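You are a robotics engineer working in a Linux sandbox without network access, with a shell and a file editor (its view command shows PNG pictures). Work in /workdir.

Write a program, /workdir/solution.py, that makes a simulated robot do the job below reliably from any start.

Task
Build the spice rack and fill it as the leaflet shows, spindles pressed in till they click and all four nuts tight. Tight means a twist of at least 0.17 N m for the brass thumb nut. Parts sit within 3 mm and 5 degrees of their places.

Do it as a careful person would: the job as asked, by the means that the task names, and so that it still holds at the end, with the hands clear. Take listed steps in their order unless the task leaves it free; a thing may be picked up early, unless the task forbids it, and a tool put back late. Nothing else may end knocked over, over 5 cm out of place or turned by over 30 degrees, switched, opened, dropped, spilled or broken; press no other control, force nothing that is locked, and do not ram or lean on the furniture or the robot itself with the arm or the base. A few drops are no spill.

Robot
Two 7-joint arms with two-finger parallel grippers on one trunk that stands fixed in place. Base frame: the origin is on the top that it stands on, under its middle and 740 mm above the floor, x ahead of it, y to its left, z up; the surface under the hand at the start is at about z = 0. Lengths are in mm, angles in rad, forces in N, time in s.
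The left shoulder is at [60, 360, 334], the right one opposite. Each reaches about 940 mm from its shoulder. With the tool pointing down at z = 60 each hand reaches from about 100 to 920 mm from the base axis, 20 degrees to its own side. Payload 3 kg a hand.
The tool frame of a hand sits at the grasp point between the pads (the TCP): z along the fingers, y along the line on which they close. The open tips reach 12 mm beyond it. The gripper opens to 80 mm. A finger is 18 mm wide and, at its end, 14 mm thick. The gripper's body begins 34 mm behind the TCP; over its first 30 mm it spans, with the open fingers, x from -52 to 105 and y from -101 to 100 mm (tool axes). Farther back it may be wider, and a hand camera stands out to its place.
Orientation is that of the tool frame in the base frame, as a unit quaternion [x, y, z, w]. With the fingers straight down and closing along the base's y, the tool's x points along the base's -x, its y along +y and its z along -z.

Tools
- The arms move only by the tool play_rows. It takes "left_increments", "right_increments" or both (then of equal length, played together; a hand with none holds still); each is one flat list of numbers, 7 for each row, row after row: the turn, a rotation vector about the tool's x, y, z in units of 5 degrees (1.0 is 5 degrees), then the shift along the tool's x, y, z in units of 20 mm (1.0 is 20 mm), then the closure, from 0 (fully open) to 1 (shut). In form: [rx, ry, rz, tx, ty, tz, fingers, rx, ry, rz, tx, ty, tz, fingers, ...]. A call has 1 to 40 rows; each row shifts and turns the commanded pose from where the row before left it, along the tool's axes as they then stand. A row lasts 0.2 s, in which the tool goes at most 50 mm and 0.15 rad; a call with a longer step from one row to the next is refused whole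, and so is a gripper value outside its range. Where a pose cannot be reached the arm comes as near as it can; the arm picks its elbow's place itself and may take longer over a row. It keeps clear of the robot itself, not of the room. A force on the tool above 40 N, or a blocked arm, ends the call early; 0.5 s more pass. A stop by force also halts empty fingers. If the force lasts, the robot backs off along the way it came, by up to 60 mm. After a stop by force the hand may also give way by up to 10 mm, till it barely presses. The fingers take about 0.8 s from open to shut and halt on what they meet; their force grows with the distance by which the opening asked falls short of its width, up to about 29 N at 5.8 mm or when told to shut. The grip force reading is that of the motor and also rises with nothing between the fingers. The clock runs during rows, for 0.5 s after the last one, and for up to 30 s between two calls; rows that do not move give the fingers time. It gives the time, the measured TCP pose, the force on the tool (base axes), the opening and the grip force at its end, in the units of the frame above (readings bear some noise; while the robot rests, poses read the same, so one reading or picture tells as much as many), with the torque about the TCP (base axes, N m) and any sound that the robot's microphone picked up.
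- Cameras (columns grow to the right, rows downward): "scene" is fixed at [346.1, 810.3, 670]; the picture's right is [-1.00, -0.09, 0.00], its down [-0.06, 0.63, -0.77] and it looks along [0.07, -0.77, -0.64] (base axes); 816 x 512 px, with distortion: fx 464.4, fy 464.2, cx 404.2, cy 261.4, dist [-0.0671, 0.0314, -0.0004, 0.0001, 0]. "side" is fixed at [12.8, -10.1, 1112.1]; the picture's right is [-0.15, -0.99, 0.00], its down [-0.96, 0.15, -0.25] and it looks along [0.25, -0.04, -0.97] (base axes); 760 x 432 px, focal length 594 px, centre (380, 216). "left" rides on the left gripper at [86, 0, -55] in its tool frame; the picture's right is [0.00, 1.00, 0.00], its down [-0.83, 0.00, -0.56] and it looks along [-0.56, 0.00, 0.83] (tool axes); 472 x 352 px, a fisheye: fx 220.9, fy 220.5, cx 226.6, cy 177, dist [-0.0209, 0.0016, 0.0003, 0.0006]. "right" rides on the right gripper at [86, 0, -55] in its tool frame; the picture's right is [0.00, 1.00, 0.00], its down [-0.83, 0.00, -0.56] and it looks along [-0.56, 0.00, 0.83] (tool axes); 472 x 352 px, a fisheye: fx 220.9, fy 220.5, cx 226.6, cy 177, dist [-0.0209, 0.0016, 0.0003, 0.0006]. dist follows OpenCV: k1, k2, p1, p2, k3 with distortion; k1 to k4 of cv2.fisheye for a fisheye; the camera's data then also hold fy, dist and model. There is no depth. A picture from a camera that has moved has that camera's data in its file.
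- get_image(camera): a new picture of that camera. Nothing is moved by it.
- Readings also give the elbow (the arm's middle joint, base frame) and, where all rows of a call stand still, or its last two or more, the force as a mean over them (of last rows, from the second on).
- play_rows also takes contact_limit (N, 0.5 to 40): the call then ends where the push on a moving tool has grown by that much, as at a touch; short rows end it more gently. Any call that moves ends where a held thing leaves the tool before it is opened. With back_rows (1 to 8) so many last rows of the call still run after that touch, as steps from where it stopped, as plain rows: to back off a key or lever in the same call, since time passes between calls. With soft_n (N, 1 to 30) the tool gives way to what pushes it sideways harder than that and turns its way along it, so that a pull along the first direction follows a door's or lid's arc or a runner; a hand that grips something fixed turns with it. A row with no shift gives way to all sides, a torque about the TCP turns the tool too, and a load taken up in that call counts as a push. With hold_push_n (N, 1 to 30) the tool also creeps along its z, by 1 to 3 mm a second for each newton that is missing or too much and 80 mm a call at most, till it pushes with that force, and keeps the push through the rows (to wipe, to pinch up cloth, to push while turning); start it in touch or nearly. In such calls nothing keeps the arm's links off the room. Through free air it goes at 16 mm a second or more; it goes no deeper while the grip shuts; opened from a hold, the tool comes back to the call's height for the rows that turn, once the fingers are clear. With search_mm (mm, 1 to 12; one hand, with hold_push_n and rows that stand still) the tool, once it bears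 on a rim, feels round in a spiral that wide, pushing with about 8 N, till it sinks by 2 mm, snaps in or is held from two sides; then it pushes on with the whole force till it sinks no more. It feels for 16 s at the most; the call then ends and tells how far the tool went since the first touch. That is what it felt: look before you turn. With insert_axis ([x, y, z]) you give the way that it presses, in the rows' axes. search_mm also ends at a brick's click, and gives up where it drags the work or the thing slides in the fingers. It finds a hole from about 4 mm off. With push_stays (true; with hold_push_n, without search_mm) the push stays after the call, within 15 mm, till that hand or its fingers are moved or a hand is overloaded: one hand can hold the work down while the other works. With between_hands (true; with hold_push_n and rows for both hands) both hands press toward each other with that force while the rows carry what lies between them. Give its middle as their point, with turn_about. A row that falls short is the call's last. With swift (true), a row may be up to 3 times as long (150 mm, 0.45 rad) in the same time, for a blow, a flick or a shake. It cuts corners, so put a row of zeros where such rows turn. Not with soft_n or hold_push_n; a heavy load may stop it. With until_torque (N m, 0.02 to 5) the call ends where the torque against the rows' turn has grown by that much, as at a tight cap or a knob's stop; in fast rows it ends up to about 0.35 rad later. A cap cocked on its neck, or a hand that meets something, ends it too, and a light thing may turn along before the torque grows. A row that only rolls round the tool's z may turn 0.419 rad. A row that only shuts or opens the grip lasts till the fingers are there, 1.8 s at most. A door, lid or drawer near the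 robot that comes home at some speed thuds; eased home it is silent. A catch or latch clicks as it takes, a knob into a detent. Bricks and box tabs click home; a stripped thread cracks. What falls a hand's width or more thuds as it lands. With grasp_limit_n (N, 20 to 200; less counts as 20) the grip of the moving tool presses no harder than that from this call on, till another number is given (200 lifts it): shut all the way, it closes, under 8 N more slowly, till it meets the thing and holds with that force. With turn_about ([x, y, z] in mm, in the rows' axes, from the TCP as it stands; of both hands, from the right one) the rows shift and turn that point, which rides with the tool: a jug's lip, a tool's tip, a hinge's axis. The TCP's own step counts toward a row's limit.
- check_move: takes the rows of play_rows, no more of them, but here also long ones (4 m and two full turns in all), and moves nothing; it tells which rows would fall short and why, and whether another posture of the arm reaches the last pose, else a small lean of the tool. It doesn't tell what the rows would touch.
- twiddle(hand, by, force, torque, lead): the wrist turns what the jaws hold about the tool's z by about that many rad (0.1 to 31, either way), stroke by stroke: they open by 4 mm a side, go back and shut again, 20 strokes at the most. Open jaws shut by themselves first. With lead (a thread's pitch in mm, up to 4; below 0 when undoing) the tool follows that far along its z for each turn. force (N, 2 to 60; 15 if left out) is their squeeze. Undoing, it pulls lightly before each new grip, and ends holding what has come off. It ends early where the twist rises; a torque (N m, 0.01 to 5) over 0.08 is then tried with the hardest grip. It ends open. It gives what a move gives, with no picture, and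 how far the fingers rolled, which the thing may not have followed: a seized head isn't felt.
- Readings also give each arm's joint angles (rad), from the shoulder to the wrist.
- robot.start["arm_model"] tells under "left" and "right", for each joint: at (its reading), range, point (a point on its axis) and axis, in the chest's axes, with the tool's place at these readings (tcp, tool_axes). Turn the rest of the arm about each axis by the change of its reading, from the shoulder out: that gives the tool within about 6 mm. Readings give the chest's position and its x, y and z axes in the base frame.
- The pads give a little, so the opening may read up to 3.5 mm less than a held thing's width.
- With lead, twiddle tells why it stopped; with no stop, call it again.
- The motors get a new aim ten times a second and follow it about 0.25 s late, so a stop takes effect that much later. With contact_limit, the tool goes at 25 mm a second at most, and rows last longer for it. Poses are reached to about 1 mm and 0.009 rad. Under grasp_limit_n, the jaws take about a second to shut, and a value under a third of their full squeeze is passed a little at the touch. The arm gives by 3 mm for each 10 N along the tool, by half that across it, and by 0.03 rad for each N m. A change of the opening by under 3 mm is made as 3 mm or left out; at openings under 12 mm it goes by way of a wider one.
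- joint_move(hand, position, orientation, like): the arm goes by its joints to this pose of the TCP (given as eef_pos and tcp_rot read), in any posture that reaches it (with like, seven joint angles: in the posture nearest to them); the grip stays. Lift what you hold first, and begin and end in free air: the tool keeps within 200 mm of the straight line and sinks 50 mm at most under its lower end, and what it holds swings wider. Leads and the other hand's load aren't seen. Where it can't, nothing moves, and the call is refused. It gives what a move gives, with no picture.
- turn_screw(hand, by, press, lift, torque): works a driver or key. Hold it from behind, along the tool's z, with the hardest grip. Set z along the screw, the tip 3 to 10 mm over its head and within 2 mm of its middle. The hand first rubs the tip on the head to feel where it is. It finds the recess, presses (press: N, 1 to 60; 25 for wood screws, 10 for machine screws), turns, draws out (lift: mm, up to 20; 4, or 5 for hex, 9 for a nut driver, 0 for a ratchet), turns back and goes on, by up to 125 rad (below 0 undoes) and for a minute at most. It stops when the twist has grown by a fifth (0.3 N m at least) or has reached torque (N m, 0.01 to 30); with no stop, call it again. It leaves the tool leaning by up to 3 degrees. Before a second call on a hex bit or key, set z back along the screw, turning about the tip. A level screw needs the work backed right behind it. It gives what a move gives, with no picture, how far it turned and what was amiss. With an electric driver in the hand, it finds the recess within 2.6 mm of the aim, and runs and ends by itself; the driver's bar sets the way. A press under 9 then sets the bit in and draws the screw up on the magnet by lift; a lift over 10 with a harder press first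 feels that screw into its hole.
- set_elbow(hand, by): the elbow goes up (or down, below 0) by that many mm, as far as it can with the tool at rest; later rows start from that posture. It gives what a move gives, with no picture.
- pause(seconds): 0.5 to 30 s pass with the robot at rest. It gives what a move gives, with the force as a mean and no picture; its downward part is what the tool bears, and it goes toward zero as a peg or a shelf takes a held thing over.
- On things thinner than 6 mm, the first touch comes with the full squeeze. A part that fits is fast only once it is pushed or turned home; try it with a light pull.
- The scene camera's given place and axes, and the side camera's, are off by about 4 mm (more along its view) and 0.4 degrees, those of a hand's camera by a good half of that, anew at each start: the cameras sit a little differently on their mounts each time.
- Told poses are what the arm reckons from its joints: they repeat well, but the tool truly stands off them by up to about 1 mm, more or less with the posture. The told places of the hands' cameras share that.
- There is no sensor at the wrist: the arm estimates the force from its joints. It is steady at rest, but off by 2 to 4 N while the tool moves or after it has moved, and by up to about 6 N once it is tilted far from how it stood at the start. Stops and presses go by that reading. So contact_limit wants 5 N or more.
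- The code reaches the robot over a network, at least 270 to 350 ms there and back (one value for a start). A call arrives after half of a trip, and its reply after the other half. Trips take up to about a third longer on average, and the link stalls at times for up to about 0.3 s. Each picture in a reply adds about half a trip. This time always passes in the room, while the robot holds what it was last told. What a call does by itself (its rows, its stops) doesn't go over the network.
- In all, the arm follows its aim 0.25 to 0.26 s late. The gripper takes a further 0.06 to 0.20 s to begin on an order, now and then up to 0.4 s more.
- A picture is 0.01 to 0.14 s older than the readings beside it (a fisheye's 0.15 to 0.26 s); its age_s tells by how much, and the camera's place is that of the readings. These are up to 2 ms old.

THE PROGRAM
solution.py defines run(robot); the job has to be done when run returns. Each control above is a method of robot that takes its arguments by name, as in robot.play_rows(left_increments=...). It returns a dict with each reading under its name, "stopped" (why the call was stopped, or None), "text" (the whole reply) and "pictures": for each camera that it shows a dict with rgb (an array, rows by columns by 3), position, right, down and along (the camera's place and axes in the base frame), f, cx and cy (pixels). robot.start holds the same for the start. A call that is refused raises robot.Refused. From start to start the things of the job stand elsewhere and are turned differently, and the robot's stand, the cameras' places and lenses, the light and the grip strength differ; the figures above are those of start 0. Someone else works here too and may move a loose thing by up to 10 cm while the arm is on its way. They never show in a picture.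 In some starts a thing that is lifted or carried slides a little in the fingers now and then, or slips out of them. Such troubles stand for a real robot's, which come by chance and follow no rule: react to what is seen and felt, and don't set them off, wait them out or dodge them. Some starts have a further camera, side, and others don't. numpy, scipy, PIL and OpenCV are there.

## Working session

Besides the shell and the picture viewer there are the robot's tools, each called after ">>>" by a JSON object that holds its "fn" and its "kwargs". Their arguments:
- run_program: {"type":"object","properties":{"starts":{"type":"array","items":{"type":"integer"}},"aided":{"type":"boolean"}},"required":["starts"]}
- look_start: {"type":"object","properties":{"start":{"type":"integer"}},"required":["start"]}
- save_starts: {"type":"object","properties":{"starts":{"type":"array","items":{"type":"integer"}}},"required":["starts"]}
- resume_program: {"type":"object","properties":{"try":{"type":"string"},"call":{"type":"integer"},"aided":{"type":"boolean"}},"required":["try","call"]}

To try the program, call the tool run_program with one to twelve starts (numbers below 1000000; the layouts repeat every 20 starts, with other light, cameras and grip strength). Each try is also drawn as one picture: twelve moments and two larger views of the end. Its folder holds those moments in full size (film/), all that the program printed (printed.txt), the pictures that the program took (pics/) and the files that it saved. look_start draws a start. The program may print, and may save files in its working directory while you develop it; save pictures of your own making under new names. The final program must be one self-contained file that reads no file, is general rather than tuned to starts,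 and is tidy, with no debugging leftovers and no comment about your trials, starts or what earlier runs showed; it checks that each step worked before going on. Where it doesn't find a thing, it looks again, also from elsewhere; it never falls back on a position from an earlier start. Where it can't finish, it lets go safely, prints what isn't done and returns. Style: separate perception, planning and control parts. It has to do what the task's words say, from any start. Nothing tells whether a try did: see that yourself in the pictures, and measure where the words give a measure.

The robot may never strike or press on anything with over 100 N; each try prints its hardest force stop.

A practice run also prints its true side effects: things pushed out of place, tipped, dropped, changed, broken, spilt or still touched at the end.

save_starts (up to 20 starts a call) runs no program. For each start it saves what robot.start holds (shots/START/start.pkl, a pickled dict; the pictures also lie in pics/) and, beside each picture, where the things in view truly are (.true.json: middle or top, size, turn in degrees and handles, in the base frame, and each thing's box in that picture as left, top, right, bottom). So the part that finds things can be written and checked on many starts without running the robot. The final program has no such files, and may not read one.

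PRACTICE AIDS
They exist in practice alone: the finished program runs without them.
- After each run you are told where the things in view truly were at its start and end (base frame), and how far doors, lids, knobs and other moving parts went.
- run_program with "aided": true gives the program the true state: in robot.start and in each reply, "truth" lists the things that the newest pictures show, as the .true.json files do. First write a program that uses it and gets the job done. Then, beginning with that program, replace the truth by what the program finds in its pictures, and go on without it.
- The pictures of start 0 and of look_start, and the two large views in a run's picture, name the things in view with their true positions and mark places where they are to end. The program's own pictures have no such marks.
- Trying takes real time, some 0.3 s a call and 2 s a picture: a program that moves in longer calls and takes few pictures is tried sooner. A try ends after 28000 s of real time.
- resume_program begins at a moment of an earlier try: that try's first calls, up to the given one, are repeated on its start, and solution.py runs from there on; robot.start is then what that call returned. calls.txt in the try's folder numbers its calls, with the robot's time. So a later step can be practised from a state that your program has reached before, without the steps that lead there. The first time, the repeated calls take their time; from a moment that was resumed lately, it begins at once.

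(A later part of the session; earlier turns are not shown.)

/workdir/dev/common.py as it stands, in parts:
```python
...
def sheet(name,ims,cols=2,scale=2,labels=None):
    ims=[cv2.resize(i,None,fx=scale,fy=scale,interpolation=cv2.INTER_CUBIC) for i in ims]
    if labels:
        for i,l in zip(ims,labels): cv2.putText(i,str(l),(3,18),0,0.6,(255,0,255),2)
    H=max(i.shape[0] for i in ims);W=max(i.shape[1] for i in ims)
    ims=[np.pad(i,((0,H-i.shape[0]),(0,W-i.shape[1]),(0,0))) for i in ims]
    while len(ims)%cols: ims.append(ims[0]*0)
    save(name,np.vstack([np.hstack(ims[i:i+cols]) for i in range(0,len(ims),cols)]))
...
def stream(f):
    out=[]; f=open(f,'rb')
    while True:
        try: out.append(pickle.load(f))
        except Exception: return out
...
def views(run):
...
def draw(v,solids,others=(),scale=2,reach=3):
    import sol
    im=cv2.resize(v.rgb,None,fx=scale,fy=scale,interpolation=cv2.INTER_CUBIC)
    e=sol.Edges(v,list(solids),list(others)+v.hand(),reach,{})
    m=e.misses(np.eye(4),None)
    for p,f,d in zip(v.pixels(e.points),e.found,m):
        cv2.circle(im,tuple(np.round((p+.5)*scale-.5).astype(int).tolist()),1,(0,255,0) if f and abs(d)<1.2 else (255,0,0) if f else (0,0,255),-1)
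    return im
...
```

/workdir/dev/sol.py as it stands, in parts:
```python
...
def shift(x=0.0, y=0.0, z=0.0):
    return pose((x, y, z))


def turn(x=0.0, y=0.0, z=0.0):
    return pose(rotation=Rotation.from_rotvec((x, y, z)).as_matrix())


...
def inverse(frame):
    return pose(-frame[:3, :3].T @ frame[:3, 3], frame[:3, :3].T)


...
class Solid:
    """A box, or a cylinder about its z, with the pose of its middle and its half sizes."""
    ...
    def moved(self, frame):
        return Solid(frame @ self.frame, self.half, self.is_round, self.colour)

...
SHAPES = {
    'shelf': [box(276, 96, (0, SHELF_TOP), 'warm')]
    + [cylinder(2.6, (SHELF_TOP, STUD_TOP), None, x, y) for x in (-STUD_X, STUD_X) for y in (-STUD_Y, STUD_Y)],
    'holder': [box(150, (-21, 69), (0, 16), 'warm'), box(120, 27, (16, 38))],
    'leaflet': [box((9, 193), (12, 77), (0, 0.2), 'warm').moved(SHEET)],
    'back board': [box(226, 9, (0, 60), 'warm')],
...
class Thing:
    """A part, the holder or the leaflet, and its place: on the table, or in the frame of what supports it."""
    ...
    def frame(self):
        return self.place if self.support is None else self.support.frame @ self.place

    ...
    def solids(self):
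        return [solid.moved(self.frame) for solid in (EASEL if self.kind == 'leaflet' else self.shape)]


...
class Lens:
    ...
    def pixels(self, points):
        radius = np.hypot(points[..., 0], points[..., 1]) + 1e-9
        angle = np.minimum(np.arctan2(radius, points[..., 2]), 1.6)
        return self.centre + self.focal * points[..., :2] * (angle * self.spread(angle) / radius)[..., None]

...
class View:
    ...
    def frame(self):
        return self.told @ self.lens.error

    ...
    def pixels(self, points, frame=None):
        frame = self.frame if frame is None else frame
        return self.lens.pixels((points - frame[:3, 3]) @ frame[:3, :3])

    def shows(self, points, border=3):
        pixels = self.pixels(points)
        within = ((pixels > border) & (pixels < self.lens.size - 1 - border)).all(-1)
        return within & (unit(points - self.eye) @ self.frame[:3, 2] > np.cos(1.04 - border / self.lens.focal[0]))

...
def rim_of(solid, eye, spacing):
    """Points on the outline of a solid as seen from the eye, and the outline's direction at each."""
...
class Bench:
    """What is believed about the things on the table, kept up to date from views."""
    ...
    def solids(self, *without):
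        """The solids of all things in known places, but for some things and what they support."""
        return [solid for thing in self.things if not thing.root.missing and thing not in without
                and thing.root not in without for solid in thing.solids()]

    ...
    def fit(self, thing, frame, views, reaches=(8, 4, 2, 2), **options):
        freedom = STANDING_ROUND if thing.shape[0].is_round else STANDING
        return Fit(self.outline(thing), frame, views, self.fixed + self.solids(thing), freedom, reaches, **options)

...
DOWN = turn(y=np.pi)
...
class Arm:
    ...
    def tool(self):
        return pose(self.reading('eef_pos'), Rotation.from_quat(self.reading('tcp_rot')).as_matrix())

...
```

```bash
cd /workdir/dev; cat >> common.py <<'E'
def state(run,call):
    "bench and views as they were at a follow_up/take_stock after the call"
    import sol
    V,A,st=views(run); rec=[r for r in stream(f'/workdir/runs/{run}/states.stream') if r[0]==call][-1]
    B=sol.Bench(sol.POLE+A['left'].chain.stand+A['right'].chain.stand); B.things=[]
    for k,p,s,m,f in rec[4]:
        t={'leaflet':B.leaflet,'shelf':B.shelf,'holder':B.holder}.get(k) or sol.Thing(k); t.place,t.missing,t.fitted=p,m,f
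        t.support={'shelf':B.shelf,'holder':B.holder}.get(s); B.things.append(t)
    vs=[v for v in V if v.call<=call][-rec[2]:]
    for v,(e,l) in zip(vs,rec[5]): v.lens.error=e; v.load=[sol.Solid(*x) for x in l]
    return B,vs,(B.things[rec[3]] if rec[3] is not None else None),A
def crop(v,p,size,im=None,scale=1):
    u=(v.pixels(np.array(p,float))+.5)*scale-.5; return cv2.getRectSubPix(v.rgb if im is None else im,(size*scale,size*scale),tuple(map(float,u)))
E
cat > d1.py <<'E'
from common import *
from sol import *
run='019_start25'
B,vs,t,A=state(run,62); p=np.array([64,112,9.])
ims=[cv2.resize(crop(v,p,60),None,fx=3,fy=3) for v in vs if v.shows(p[None])[0]][:12]
sheet('a.png',ims,6,1)
ims=[]
for c in (152,197,209):
    B,vs,t,A=state(run,c)
    for v in vs: ims.append(draw(v,[s.moved(v.tool) for s in v.load],B.solids(),2,3)[200:704,220:720] if not setattr(v,'keep',v.load) else 0)
sheet('o.png',ims,3,1)
E
sed -i 's/e=sol.Edges(v,list(solids),list(others)+v.hand(),reach,{})/e=sol.Edges(v,list(solids),list(others)+v.hand(loaded=False),reach,{})/' common.py; python3 d1.py
```

```text
(no output)
```

View /workdir/dev/o.png

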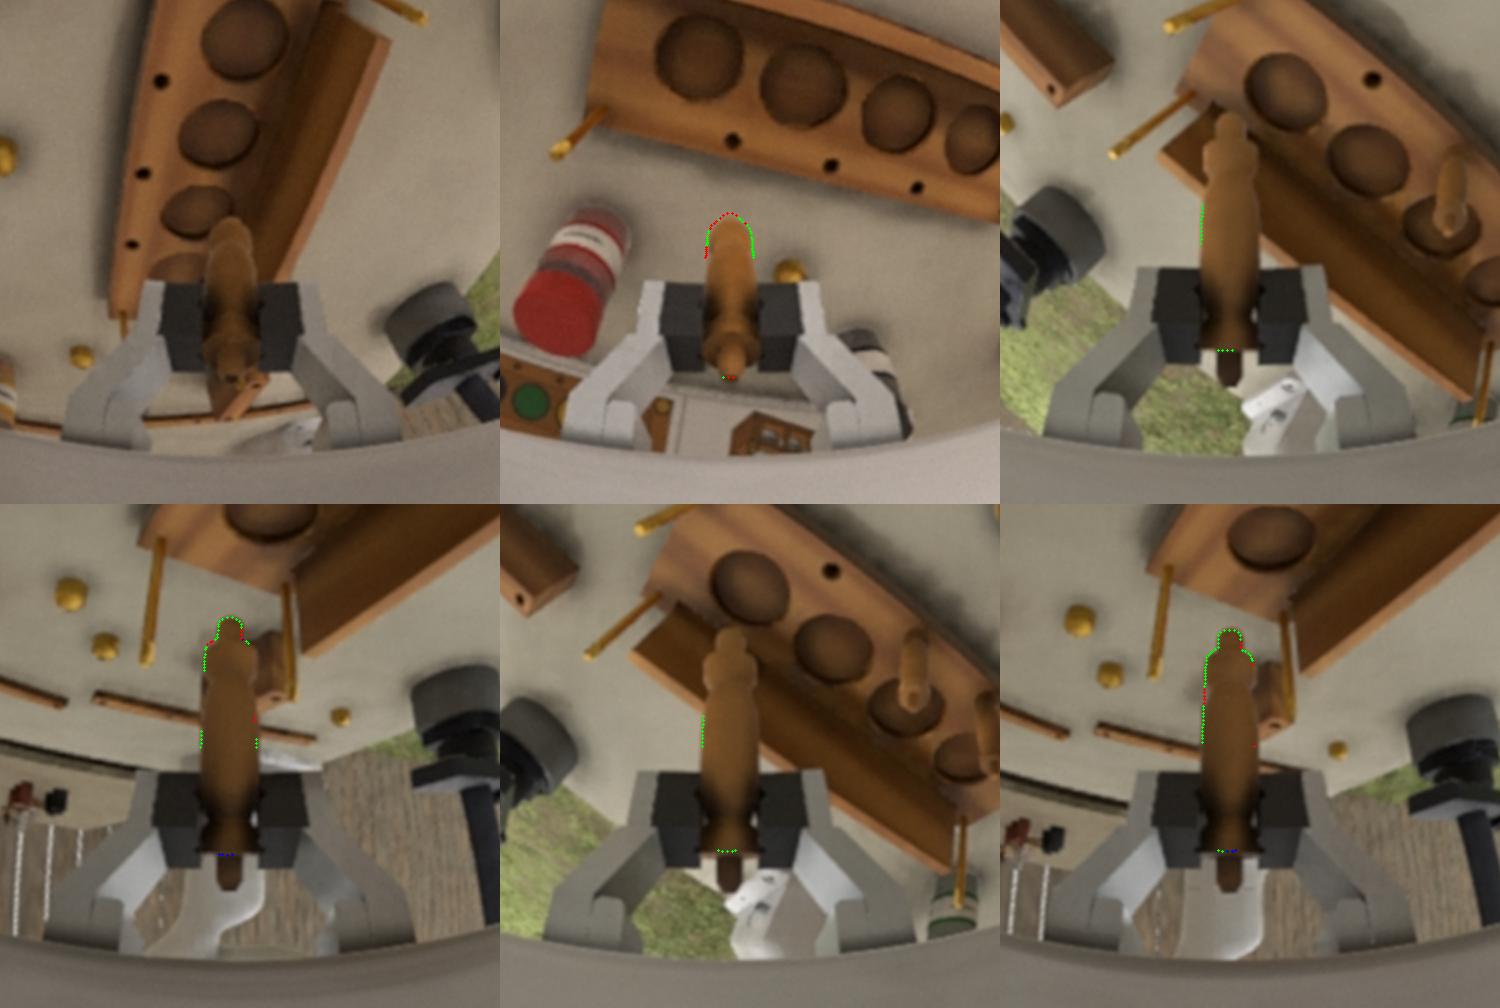

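View /workdir/dev/a.png

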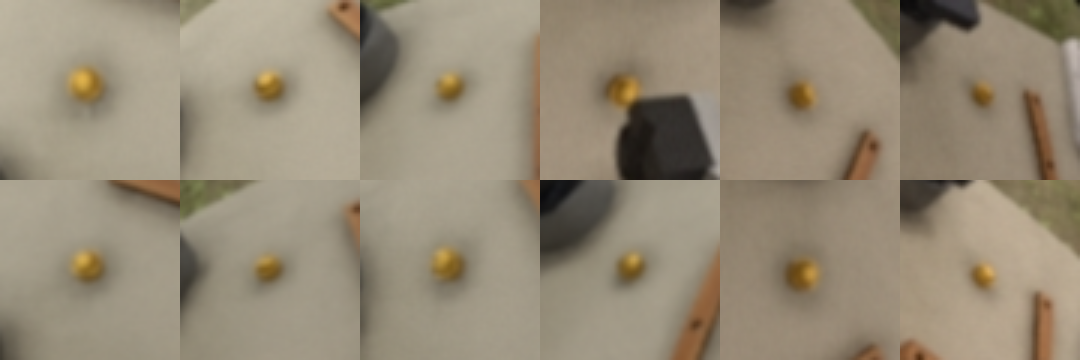

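```bash
cd /workdir/dev; cat >> common.py <<'E'
def wire(v,solids,scale=3,im=None,col=(0,255,0)):
    import sol
    if im is None: im=cv2.resize(v.rgb,None,fx=scale,fy=scale,interpolation=cv2.INTER_CUBIC)
    for s in solids:
        P,_=sol.rim_of(s,v.eye,1.2)
        for p in v.pixels(P): cv2.circle(im,tuple(np.round((p+.5)*scale-.5).astype(int).tolist()),0,col,-1)
    return im
E
cat > d1.py <<'E'
from common import *
from sol import *
run='019_start25'
V,A,st=views(run); ims=[]
B,vs,t,A=state(run,197); v=vs[1]
g=shift(z=54)@DOWN@turn(y=-.48)
ims.append(wire(v,[s.moved(v.tool@shift(-.3,0,.4)@inverse(g)) for s in SHAPES['spindle']],4)[560:1250,760:1100])
B,vs,t,A=state(run,186)
for v in vs:
    p=B.holder.frame@shift(-50,48,40); S=[t for t in B.things if t.kind=='spindle' and t.support is B.holder][0]
    f=B.fit(B.holder,B.holder.frame,vs); B.holder.place=f.frame
    ims.append(crop(v,(S.frame@shift(z=34))[:3,3],120,wire(v,S.solids()+B.holder.solids(),5),5))
sheet('o.png',ims,3,1)
E
python3 d1.py
```

```text
(no output)
```

View /workdir/dev/o.png

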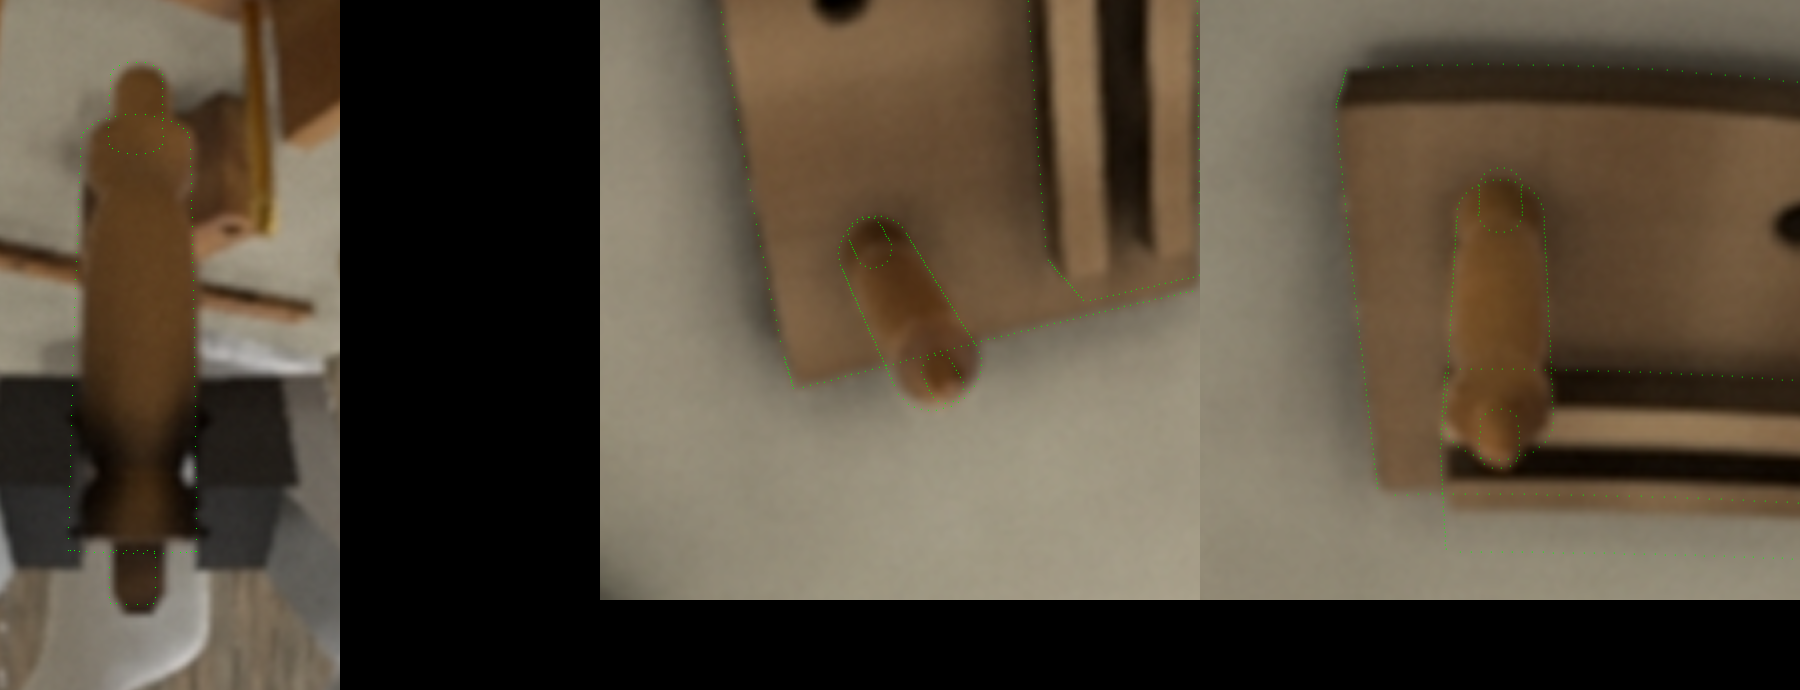

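```bash
cd /workdir; wc -l src/*.py dev/*.py
```

```text
   137 src/a_geometry.py
    65 src/b_parts.py
   167 src/c0_cameras.py
   147 src/c1_fit.py
   238 src/c2_search.py
   160 src/d_kinematics.py
   166 src/e_planning.py
   335 src/f_grasps.py
   130 src/g_control.py
   358 src/h_job.py
    10 dev/a1.py
    17 dev/a2.py
    14 dev/cal.py
    23 dev/cal2.py
    19 dev/cal3.py
    34 dev/cal4.py
     1 dev/cfg.py
   147 dev/common.py
    13 dev/d1.py
    14 dev/dbg.py
    46 dev/devlog.py
    39 dev/feas.py
    18 dev/hard.py
    13 dev/lay.py
    22 dev/lf.py
    48 dev/lib0.py
    36 dev/mock.py
    20 dev/plot.py
    20 dev/rm.py
     6 dev/s1.py
    23 dev/s2.py
    13 dev/s3.py
     6 dev/show.py
  1903 dev/sol.py
    21 dev/t_guard.py
   156 dev/t_mech.py
    14 dev/t_nut.py
    29 dev/t_survey.py
  4628 total
```

```bash
cd /workdir; cat src/a_geometry.py src/b_parts.py
```

```text
"""Builds the spice rack of the leaflet and fills it.

The file has five parts: geometry and the shapes of the parts, perception, planning, control, and the
job itself. Lengths are in mm, angles in rad, poses are 4 x 4 matrices in the robot's base frame.
"""
import itertools

import cv2
import numpy as np
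from scipy.sparse.csgraph import dijkstra
from scipy.spatial.transform import Rotation

LEVEL = 1


def note(text, level=1):
    if level <= LEVEL:
        print(text)


# ======================================================================================================
# Geometry
# ======================================================================================================

def pose(position=(0, 0, 0), rotation=None):
    result = np.eye(4)
    result[:3, 3] = position
    if rotation is not None:
        result[:3, :3] = rotation
    return result


def shift(x=0.0, y=0.0, z=0.0):
    return pose((x, y, z))


def turn(x=0.0, y=0.0, z=0.0):
    return pose(rotation=Rotation.from_rotvec((x, y, z)).as_matrix())


def on_table(x, y, yaw=0.0, z=0.0):
    return shift(x, y, z) @ turn(z=yaw)


def inverse(frame):
    return pose(-frame[:3, :3].T @ frame[:3, 3], frame[:3, :3].T)


def carry(frame, points):
    """Points of a frame, given in its parent frame."""
    return np.asarray(points, float) @ frame[:3, :3].T + frame[:3, 3]


def yaw_of(frame):
    return np.arctan2(frame[1, 0], frame[0, 0])


def tilt_of(frame):
    return np.arccos(np.clip(frame[2, 2], -1, 1))


def rotation_vector(matrix):
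    return Rotation.from_matrix(matrix).as_rotvec()


def apart(first, second):
    """Distance and angle between two poses."""
    step = inverse(first) @ second
    return np.linalg.norm(step[:3, 3]), np.linalg.norm(rotation_vector(step[:3, :3]))


def unit(vectors):
    return vectors / (np.linalg.norm(vectors, axis=-1, keepdims=True) + 1e-12)


class Solid:
    """A box, or a cylinder about its z, with the pose of its middle and its half sizes."""

    def __init__(self, frame, half, is_round=False, colour=None):
        self.frame, self.half, self.is_round, self.colour = frame, np.asarray(half, float), is_round, colour

    def moved(self, frame):
        return Solid(frame @ self.frame, self.half, self.is_round, self.colour)

    def grown(self, margin):
        return Solid(self.frame, self.half + margin, self.is_round, self.colour)

    @property
    def extent(self):
        """Half sizes along the axes of the parent frame."""
        return np.abs(self.frame[:3, :3]) @ self.half

    def local(self, points):
        return (points - self.frame[:3, 3]) @ self.frame[:3, :3]

    def distance(self, points):
        """Signed distance of points from the surface."""
        p = np.abs(self.local(points))
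        if self.is_round:
            a, b = np.hypot(p[..., 0], p[..., 1]) - self.half[0], p[..., 2] - self.half[2]
            return np.hypot(np.maximum(a, 0), np.maximum(b, 0)) + np.minimum(np.maximum(a, b), 0)
        p -= self.half
        deepest = np.maximum(np.maximum(p[..., 0], p[..., 1]), p[..., 2])
        np.maximum(p, 0, out=p)
        return np.sqrt(np.einsum('...i,...i', p, p)) + np.minimum(deepest, 0)

    def hit(self, eye, rays):
        """How far each ray from the eye goes till it meets the solid; infinite if it misses."""
        o, d = self.local(eye), rays @ self.frame[:3, :3]
        d = np.where(np.abs(d) < 1e-9, 1e-9, d)
        low, high = (-self.half - o) / d, (self.half - o) / d
        enter, leave = np.minimum(low, high).max(-1), np.maximum(low, high).min(-1)
        if self.is_round:
            a, b = (d[..., :2] ** 2).sum(-1), d[..., :2] @ o[:2]
            square = b * b - a * (o[:2] @ o[:2] - self.half[0] ** 2)
            root = np.sqrt(np.maximum(square, 0))
            enter = np.where(square > 0, np.maximum(enter, (-b - root) / a), np.inf)
            leave = np.minimum(leave, (-b + root) / a)
        return np.where((enter < leave) & (enter > 0), enter, np.inf)

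    def spheres(self, largest=12.0):
        """Spheres (x, y, z, radius) that fill the solid."""
        radius = self.half[0] if self.is_round else min(self.half.min(), largest)
        reach = np.maximum(self.half - radius, 0)
        grid = [np.linspace(-r, r, int(np.ceil(r / max(radius, 7.0) * 1.2)) + 1) for r in reach]
        centres = carry(self.frame, np.stack(np.meshgrid(*grid), -1).reshape(-1, 3))
        return np.column_stack([centres, np.full(len(centres), radius + 1.5)])


def box(x, y, z, colour=None):
    """A box from three ranges; a single number stands for a size about zero."""
    spans = np.array([(-s / 2, s / 2) if np.isscalar(s) else s for s in (x, y, z)], float)
    return Solid(pose(spans.mean(1)), (spans[:, 1] - spans[:, 0]) / 2, False, colour)


def cylinder(radius, z, colour=None, x=0.0, y=0.0):
    return Solid(shift(x, y, (z[0] + z[1]) / 2), (radius, radius, (z[1] - z[0]) / 2), True, colour)


# ======================================================================================================
# The parts: each frame has its origin under the part's middle, x along the part and z up
# ======================================================================================================

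COLOURS = ('red', 'yellow', 'green', 'black')
SHELF_TOP = 18.0
STUD_X, STUD_Y, STUD_TOP = 127.0, 38.0, 89.0
SPINDLE_X = (-56.0, 0.0, 56.0)
POCKET_X = (-84.0, -28.0, 28.0, 84.0)
SHEET = shift(z=6) @ turn(x=np.radians(60))
DIAGRAM_DISCS = carry(SHEET, [(u, 44, 0) for u in (44.6, 81.8, 119.0, 156.2)])


def jar_shape(colour):
    return [cylinder(22, (76, 92), colour), cylinder(22, (0, 76))]


SHAPES = {
    'shelf': [box(276, 96, (0, SHELF_TOP), 'warm')]
    + [cylinder(2.6, (SHELF_TOP, STUD_TOP), None, x, y) for x in (-STUD_X, STUD_X) for y in (-STUD_Y, STUD_Y)],
    'holder': [box(150, (-21, 69), (0, 16), 'warm'), box(120, 27, (16, 38))],
    'leaflet': [box((9, 193), (12, 77), (0, 0.2), 'warm').moved(SHEET)],
    'back board': [box(226, 9, (0, 60), 'warm')],
    'spindle': [cylinder(7, (10, 61), 'warm'), cylinder(3.5, (0, 10), 'warm'), cylinder(2.5, (61, 67), 'warm')],
    'end board': [box(96, 22, (0, 50), 'warm')],
    'grooved rail': [box(276, 20, (0, 10), 'warm')],
    'bored rail': [box(276, 20, (0, 10), 'warm')],
    'nut': [cylinder(10.5, (0, 14), 'warm'), cylinder(7, (14, 17), 'warm')],
    **{f'{colour} jar': jar_shape(colour) for colour in COLOURS},
}
EASEL = [box(424, (-3, 299), (-30, 1)).moved(SHEET), box(424, (60, 215), (0, 100))]


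class Thing:
    """A part, the holder or the leaflet, and its place: on the table, or in the frame of what supports it."""

    def __init__(self, kind, place=None, support=None):
        self.kind, self.place, self.support = kind, place, support
        self.missing, self.fitted = place is None, False

    @property
    def frame(self):
        return self.place if self.support is None else self.support.frame @ self.place

    @property
    def root(self):
        return self.support or self

    @property
    def shape(self):
        return SHAPES[self.kind]

    def solids(self):
        return [solid.moved(self.frame) for solid in (EASEL if self.kind == 'leaflet' else self.shape)]


def hand_solids(opening):
    """The parts of the hand that its own camera sees, in the tool frame."""
    solids = [box(40, 202, (-70, -34))]
    for side in (-1, 1):
        for inner, outer, z, width in ((-1.5, 14, (-14, 12), 19), (6, 21, (-26, -12), 21), (3, 27, (-36, -22), 22)):
            solids.append(box(width, sorted((side * (opening / 2 + inner), side * (opening / 2 + outer))), z))
    return solids
```

```bash
cd /workdir; cat src/c0_cameras.py src/c1_fit.py
```

```text
# ======================================================================================================
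# Perception: cameras
# ======================================================================================================

FAR = 5000.0


def camera_pose(picture):
    axes = np.column_stack([picture['right'], picture['down'], picture['along']])
    return pose(picture['position'], Rotation.from_matrix(axes).as_matrix())


class Lens:
    """A hand camera: its optics, its told seat on the tool, and the error found in that seat."""

    def __init__(self, picture, tool):
        self.focal = np.array([picture['f'], picture.get('fy', picture['f'])], float)
        self.centre = np.array([picture['cx'], picture['cy']], float)
        self.bend = np.array(picture.get('dist', np.zeros(4)), float)[:4]
        self.seats = [inverse(tool) @ camera_pose(picture)]
        self.error = np.eye(4)
        height, width = picture['rgb'].shape[:2]
        self.size = np.array([width, height])
        grid = np.stack(np.meshgrid(np.arange(0, width, 2), np.arange(0, height, 2)), -1) + 0.5
        self.grid_rays = self.rays(grid)
        self.lit = self.grid_rays[..., 2] > np.cos(1.03)

    @property
    def seat(self):
        mean = np.mean(self.seats, 0)
        return pose(mean[:3, 3], Rotation.from_matrix(mean[:3, :3]).as_matrix())

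    def spread(self, angle):
        square = angle * angle
        k = self.bend
        return 1 + square * (k[0] + square * (k[1] + square * (k[2] + square * k[3])))

    def pixels(self, points):
        radius = np.hypot(points[..., 0], points[..., 1]) + 1e-9
        angle = np.minimum(np.arctan2(radius, points[..., 2]), 1.6)
        return self.centre + self.focal * points[..., :2] * (angle * self.spread(angle) / radius)[..., None]

    def rays(self, pixels):
        flat = (pixels - self.centre) / self.focal
        angle = radius = np.linalg.norm(flat, axis=-1, keepdims=True)
        for _ in range(4):
            angle = radius / self.spread(angle)
        return np.concatenate([unit(flat) * np.sin(angle), np.cos(angle)], -1)


def ramp(values, low, high):
    return np.clip((values - low) / (high - low), 0, 1)


def sample(image, pixels):
    flat = pixels.reshape(-1, pixels.shape[-2], 2).astype(np.float32)
    return cv2.remap(image, flat, None, cv2.INTER_LINEAR).reshape(pixels.shape[:-1])


def nearest_hit(eye, rays, solids):
    """How far each ray goes till it meets one of the solids."""
    depth = np.full(rays.shape[:-1], np.inf)
    for solid in solids:
        towards = solid.frame[:3, 3] - eye
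        distance, radius = np.linalg.norm(towards), np.linalg.norm(solid.half)
        near = rays @ towards > (np.sqrt(distance ** 2 - radius ** 2) if distance > radius else -np.inf)
        if near.any():
            depth[near] = np.minimum(depth[near], solid.hit(eye, rays[near]))
    return depth


class View:
    """One picture of a hand camera, with colours taken relative to the table's.

    `limbs` are the spheres (x, y, z, radius) that the arms filled when it was taken, and `load` is the
    shape of what the hand held, in the tool frame.
    """

    def __init__(self, picture, lens, tool, opening, limbs, load=()):
        self.lens, self.opening, self.limbs, self.load = lens, opening, limbs, load
        self.told = camera_pose(picture)
        lens.seats.append(inverse(tool) @ self.told)
        self.tool = self.told @ inverse(lens.seat)
        self.rgb = picture['rgb']
        self.table_colour = self._table_colour()

    @property
    def frame(self):
        return self.told @ self.lens.error

    @property
    def eye(self):
        return self.frame[:3, 3]

    def hand(self, margin=2.0, loaded=True):
        solids = hand_solids(self.opening) + list(self.load if loaded else ())
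        return [solid.grown(margin).moved(self.tool) for solid in solids]

    def pixels(self, points, frame=None):
        frame = self.frame if frame is None else frame
        return self.lens.pixels((points - frame[:3, 3]) @ frame[:3, :3])

    def shows(self, points, border=3):
        pixels = self.pixels(points)
        within = ((pixels > border) & (pixels < self.lens.size - 1 - border)).all(-1)
        return within & (unit(points - self.eye) @ self.frame[:3, 2] > np.cos(1.04 - border / self.lens.focal[0]))

    def sees(self, points, solids):
        """Which points are in the picture with none of the solids, and no part of the hand, before them."""
        ranges = np.linalg.norm(points - self.eye, axis=-1)
        return self.shows(points) & (nearest_hit(self.eye, unit(points - self.eye), solids + self.hand()) > ranges - 2)

    def depth(self, solids, spheres=()):
        """Distance to the solids and spheres for every second pixel."""
        depth = nearest_hit(self.eye, self.lens.grid_rays @ self.frame[:3, :3].T, solids)
        for sphere in spheres:
            towards = (sphere[:3] - self.eye) @ self.frame[:3, :3]
            edge = np.sqrt(max(towards @ towards - sphere[3] ** 2, 1.0))
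            depth[(self.lens.grid_rays @ towards > edge) & (depth > edge)] = edge
        return depth

    def sight(self, solids, spheres=()):
        """How far each pixel sees before it comes near the solids or spheres."""
        depth = np.where(self.lens.lit, np.minimum(self.depth(solids, spheres), FAR), 0).astype(np.float32)
        depth = cv2.erode(depth, np.ones((3, 3), np.uint8), borderValue=0)
        return cv2.resize(depth, tuple(self.lens.size.tolist()), interpolation=cv2.INTER_NEAREST)

    def _table_colour(self):
        rays = self.lens.grid_rays @ self.frame[:3, :3].T
        ground = self.eye + rays * (self.eye[2] / np.maximum(-rays[..., 2:], 0.05))
        colours = cv2.resize(self.rgb, rays.shape[1::-1], interpolation=cv2.INTER_AREA).astype(float) + 1
        plain = (self.lens.lit & np.isinf(self.depth(self.hand(4.0))) & (colours.min(-1) > 45)
                 & (colours.max(-1) < 1.7 * colours.min(-1)))
        on_top = plain & (ground[..., 0] > -50) & (ground[..., 0] < 650) & (np.abs(ground[..., 1]) < 520)
        chosen = colours[on_top if on_top.sum() > 1500 else plain if plain.any() else self.lens.lit]
        return np.median(chosen / chosen[:, 1:2], 0) * np.percentile(chosen[:, 1], 60)

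    def relative(self, blur=0.6):
        return cv2.GaussianBlur((self.rgb / self.table_colour).astype(np.float32), (0, 0), blur) + 0.03

    def contrast(self, colour):
        """A picture that is about 0 on the table and about 1 on things of the colour."""
        red, green, blue = cv2.split(self.relative())
        if colour == 'green':
            return (green - red) / (green + red) / 0.38
        if colour == 'black':
            return (0.95 - np.maximum(red, green)) / 0.62
        return (red - blue) / (0.45 if colour == 'warm' else 0.7)

    def likeness(self, colour):
        """How surely each pixel is of the colour, from 0 to 1; 'warm' is wood, brass, red or yellow."""
        red, green, blue = cv2.split(self.relative())
        warmth, redness = np.log(red / blue), np.log(red / green)
        dark = ramp(0.56 - np.maximum(red, green) + np.clip(-warmth, 0, 0.2), 0, 0.14)
        if colour == 'table':
            return ramp(0.3 - np.abs(warmth), 0, 0.14) * ramp(0.16 - np.abs(redness), 0, 0.08) * (1 - dark)
        if colour == 'warm':
            return cv2.morphologyEx(ramp(warmth, 0.25, 0.55) * ramp(redness, 0.0, 0.08), cv2.MORPH_CLOSE, np.ones((3, 3)))
        if colour == 'red':
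            return ramp(redness, 0.35, 0.6) * ramp(redness - 0.65 * warmth, 0, 0.15)
        if colour == 'yellow':
            return ramp(warmth, 0.5, 0.85) * ramp(0.3 * warmth - redness, 0, 0.08) * ramp(redness, -0.1, 0)
        if colour == 'green':
            return ramp(-redness, 0.2, 0.38) * ramp(-warmth, -0.2, 0)
        return dark * ramp(0.15 - warmth, 0, 0.15) * ramp(redness, -0.35, -0.2)


# ======================================================================================================
# Perception: fitting the parts' outlines to pictures
# ======================================================================================================

def rim_of(solid, eye, spacing):
    """Points on the outline of a solid as seen from the eye, and the outline's direction at each."""
    o, half = solid.local(eye), solid.half
    points, tangents = [np.zeros((0, 3))], [np.zeros((0, 3))]

    def add_line(middle, axis, reach):
        count = int(np.clip(2 * reach / spacing, 1, 60))
        along = np.eye(3)[axis]
        points.append(middle + ((np.arange(count) + 0.5) / count * 2 - 1)[:, None] * reach * 0.97 * along)
        tangents.append(np.tile(along, (count, 1)))

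    if solid.is_round:
        angles = np.linspace(0, 2 * np.pi, int(np.clip(2 * np.pi * half[0] / spacing, 10, 60)), endpoint=False)
        out = np.column_stack([np.cos(angles), np.sin(angles), 0 * angles])
        for side in (-1, 1):
            edge = (out @ o > half[0]) != (side * o[2] > half[2])
            points.append(out[edge] * half[0] + (0, 0, side * half[2]))
            tangents.append(np.cross((0, 0, 1), out[edge]))
            if np.hypot(o[0], o[1]) > half[0]:
                angle = np.arctan2(o[1], o[0]) + side * np.arccos(half[0] / np.hypot(o[0], o[1]))
                add_line(half[0] * np.array([np.cos(angle), np.sin(angle), 0]), 2, half[2])
    else:
        for axis, first, second in ((0, 1, 2), (1, 2, 0), (2, 0, 1)):
            for a, b in ((1, 1), (1, -1), (-1, 1), (-1, -1)):
                if (a * o[first] > half[first]) != (b * o[second] > half[second]) and half[axis] > 1:
                    add_line(a * half[first] * np.eye(3)[first] + b * half[second] * np.eye(3)[second], axis, half[axis])
    return carry(solid.frame, np.concatenate(points)), np.concatenate(tangents) @ solid.frame[:3, :3].T


class Edges:
    """Where a picture shows a thing's outline against the table, next to where the model has it."""

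    def __init__(self, view, solids, others, reach, images):
        self.view = view
        eye, focal = view.eye, view.lens.focal[0]
        rows = [np.zeros((0, 7))]
        for solid in solids:
            if solid.colour is None:
                continue
            spacing = 2.5 * max(solid.distance(eye[None])[0], 60) / focal
            points, tangents = rim_of(solid, eye, spacing)
            outward = unit(np.cross(tangents, points - eye))
            outward *= np.sign(((points - solid.frame[:3, 3]) * outward).sum(1))[:, None]
            ranges = np.linalg.norm(points - eye, axis=1)
            rays = unit(unit(points - eye) + np.array([-2.5, 0.7, 2, 4])[:, None, None] / focal * outward)
            foreign = nearest_hit(eye, rays, others)
            clear = (view.shows(points, 4) & (foreign[0] > ranges) & np.isinf(foreign[1:]).all(0)
                     & np.isinf(nearest_hit(eye, rays[1:], solids)).all(0))
            if not clear.any():
                continue
            points, tangents, outward = points[clear], tangents[clear], outward[clear]
            pixels = view.pixels(points)
            along = unit(view.pixels(points + 0.1 * tangents) - pixels)
            normals = view.pixels(points + 0.1 * outward) - pixels
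            normals = unit(normals - (normals * along).sum(1, keepdims=True) * along)
            if (view, solid.colour) not in images:
                images[view, solid.colour] = view.contrast(solid.colour)
            offsets, found = self._search(images[view, solid.colour], pixels, normals, reach)
            rows.append(np.column_stack([points, normals, (normals * pixels).sum(1) + offsets, found]))
        rows = np.concatenate(rows)
        self.points, self.normals, self.places, self.found = rows[:, :3], rows[:, 3:5], rows[:, 5], rows[:, 6] > 0

    @staticmethod
    def _search(image, pixels, normals, reach):
        steps = np.arange(-reach - 3, reach + 3.1, 0.5)
        profiles = sample(image, pixels[:, None] + steps[:, None] * normals[:, None])
        inside, outside = (profiles[:, 1:-11] + profiles[:, 3:-9]) / 2, (profiles[:, 9:-3] + profiles[:, 11:-1]) / 2
        fall = profiles[:, 5:-7] - profiles[:, 7:-5]
        merit = np.minimum(inside, 0.9) - 1.5 * np.abs(outside) + fall - 0.25 * np.abs(steps[6:-6]) / reach
        best, rows = merit.argmax(1), np.arange(len(pixels))
        window = best[:, None] + np.arange(2, 11)
        drops = np.maximum(profiles[rows[:, None], window - 1] - profiles[rows[:, None], window + 1], 0) ** 2
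        offsets = (drops * steps[window]).sum(1) / (drops.sum(1) + 1e-9)
        return offsets, (inside - outside)[rows, best] > np.maximum(0.25, np.abs(outside[rows, best]) * 0.8)

    def misses(self, motion, camera):
        pixels = self.view.pixels(carry(motion, self.points), camera)
        return self.places - (self.normals * pixels).sum(1)


def small_motion(values):
    """A pose from three shifts and three turns, the turns in mm at a lever of 100 mm."""
    return pose(values[:3], Rotation.from_rotvec(np.asarray(values[3:]) / 100).as_matrix())


STANDING = (15, 15, 0, 0, 0, 15)
STANDING_ROUND = (15, 15, 0, 0, 0, 0)


class Fit:
    """The pose at which a shape's outline best matches the views.

    `freedom` tells how far each of the six ways of moving (about `pivot`) may be off. With `in_hand` the
    pose is relative to the tool. With `calibrate` the seat of the views' camera is corrected as well.
    """

    def __init__(self, shape, frame, views, others, freedom, reaches=(8, 4, 2, 2), pivot=None, in_hand=False,
                 calibrate=False):
        self.frame, self.share, self.count = frame, 0.0, 0
        pivot = pose(frame[:3, 3]) if pivot is None else pivot
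        limits = np.array([*freedom, *(np.array([3, 3, 3, 0.6, 0.6, 0.6]) * calibrate), 0.4], float)
        free = np.flatnonzero(limits)
        values, images = np.zeros(13), {}
        self.doubt = limits[:6].copy()
        lens, seat = views[0].lens, views[0].lens.error
        bases = [view.tool if in_hand else np.eye(4) for view in views]

        def motion(v):
            return pivot @ small_motion(v[:6]) @ inverse(pivot)

        for reach in reaches:
            undo = inverse(motion(values))
            edges = [Edges(view, [s.moved(base @ self.frame) for s in shape], others + view.hand(loaded=not in_hand),
                           reach, images) for view, base in zip(views, bases)]
            found = np.concatenate([e.found for e in edges])
            self.count = len(found)
            if found.sum() < 6:
                self.share = 0.0
                break

            def misses(v):
                step, error = motion(v) @ undo, seat @ small_motion(v[6:12])
                return np.concatenate([e.misses(base @ step @ inverse(base), e.view.told @ error if calibrate else None)
                                       for e, base in zip(edges, bases)]) - v[12]

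            now = misses(values)
            slopes = np.column_stack([(now - misses(values + 0.1 * np.eye(13)[i])) / 0.1 for i in free])
            change = np.zeros(len(free))
            for scale in (reach / 2, reach / 3, reach / 4, reach / 4):
                weights = found / (1 + ((now - slopes @ change) / scale) ** 2) ** 2
                normal = (slopes.T * weights) @ slopes + np.diag(limits[free] ** -2.0)
                change = np.linalg.solve(normal, (slopes.T * weights) @ now - values[free] / limits[free] ** 2)
            values[free] += change
            self.frame = motion(values) @ frame
            if calibrate:
                lens.error = seat @ small_motion(values[6:12])
            self.share = float(np.mean(found & (np.abs(now - slopes @ change) < 1.2)))
            spread = np.zeros(13)
            spread[free] = np.sqrt(np.diag(np.linalg.inv(normal)))
            self.doubt = spread[:6]
        self.values = values
```

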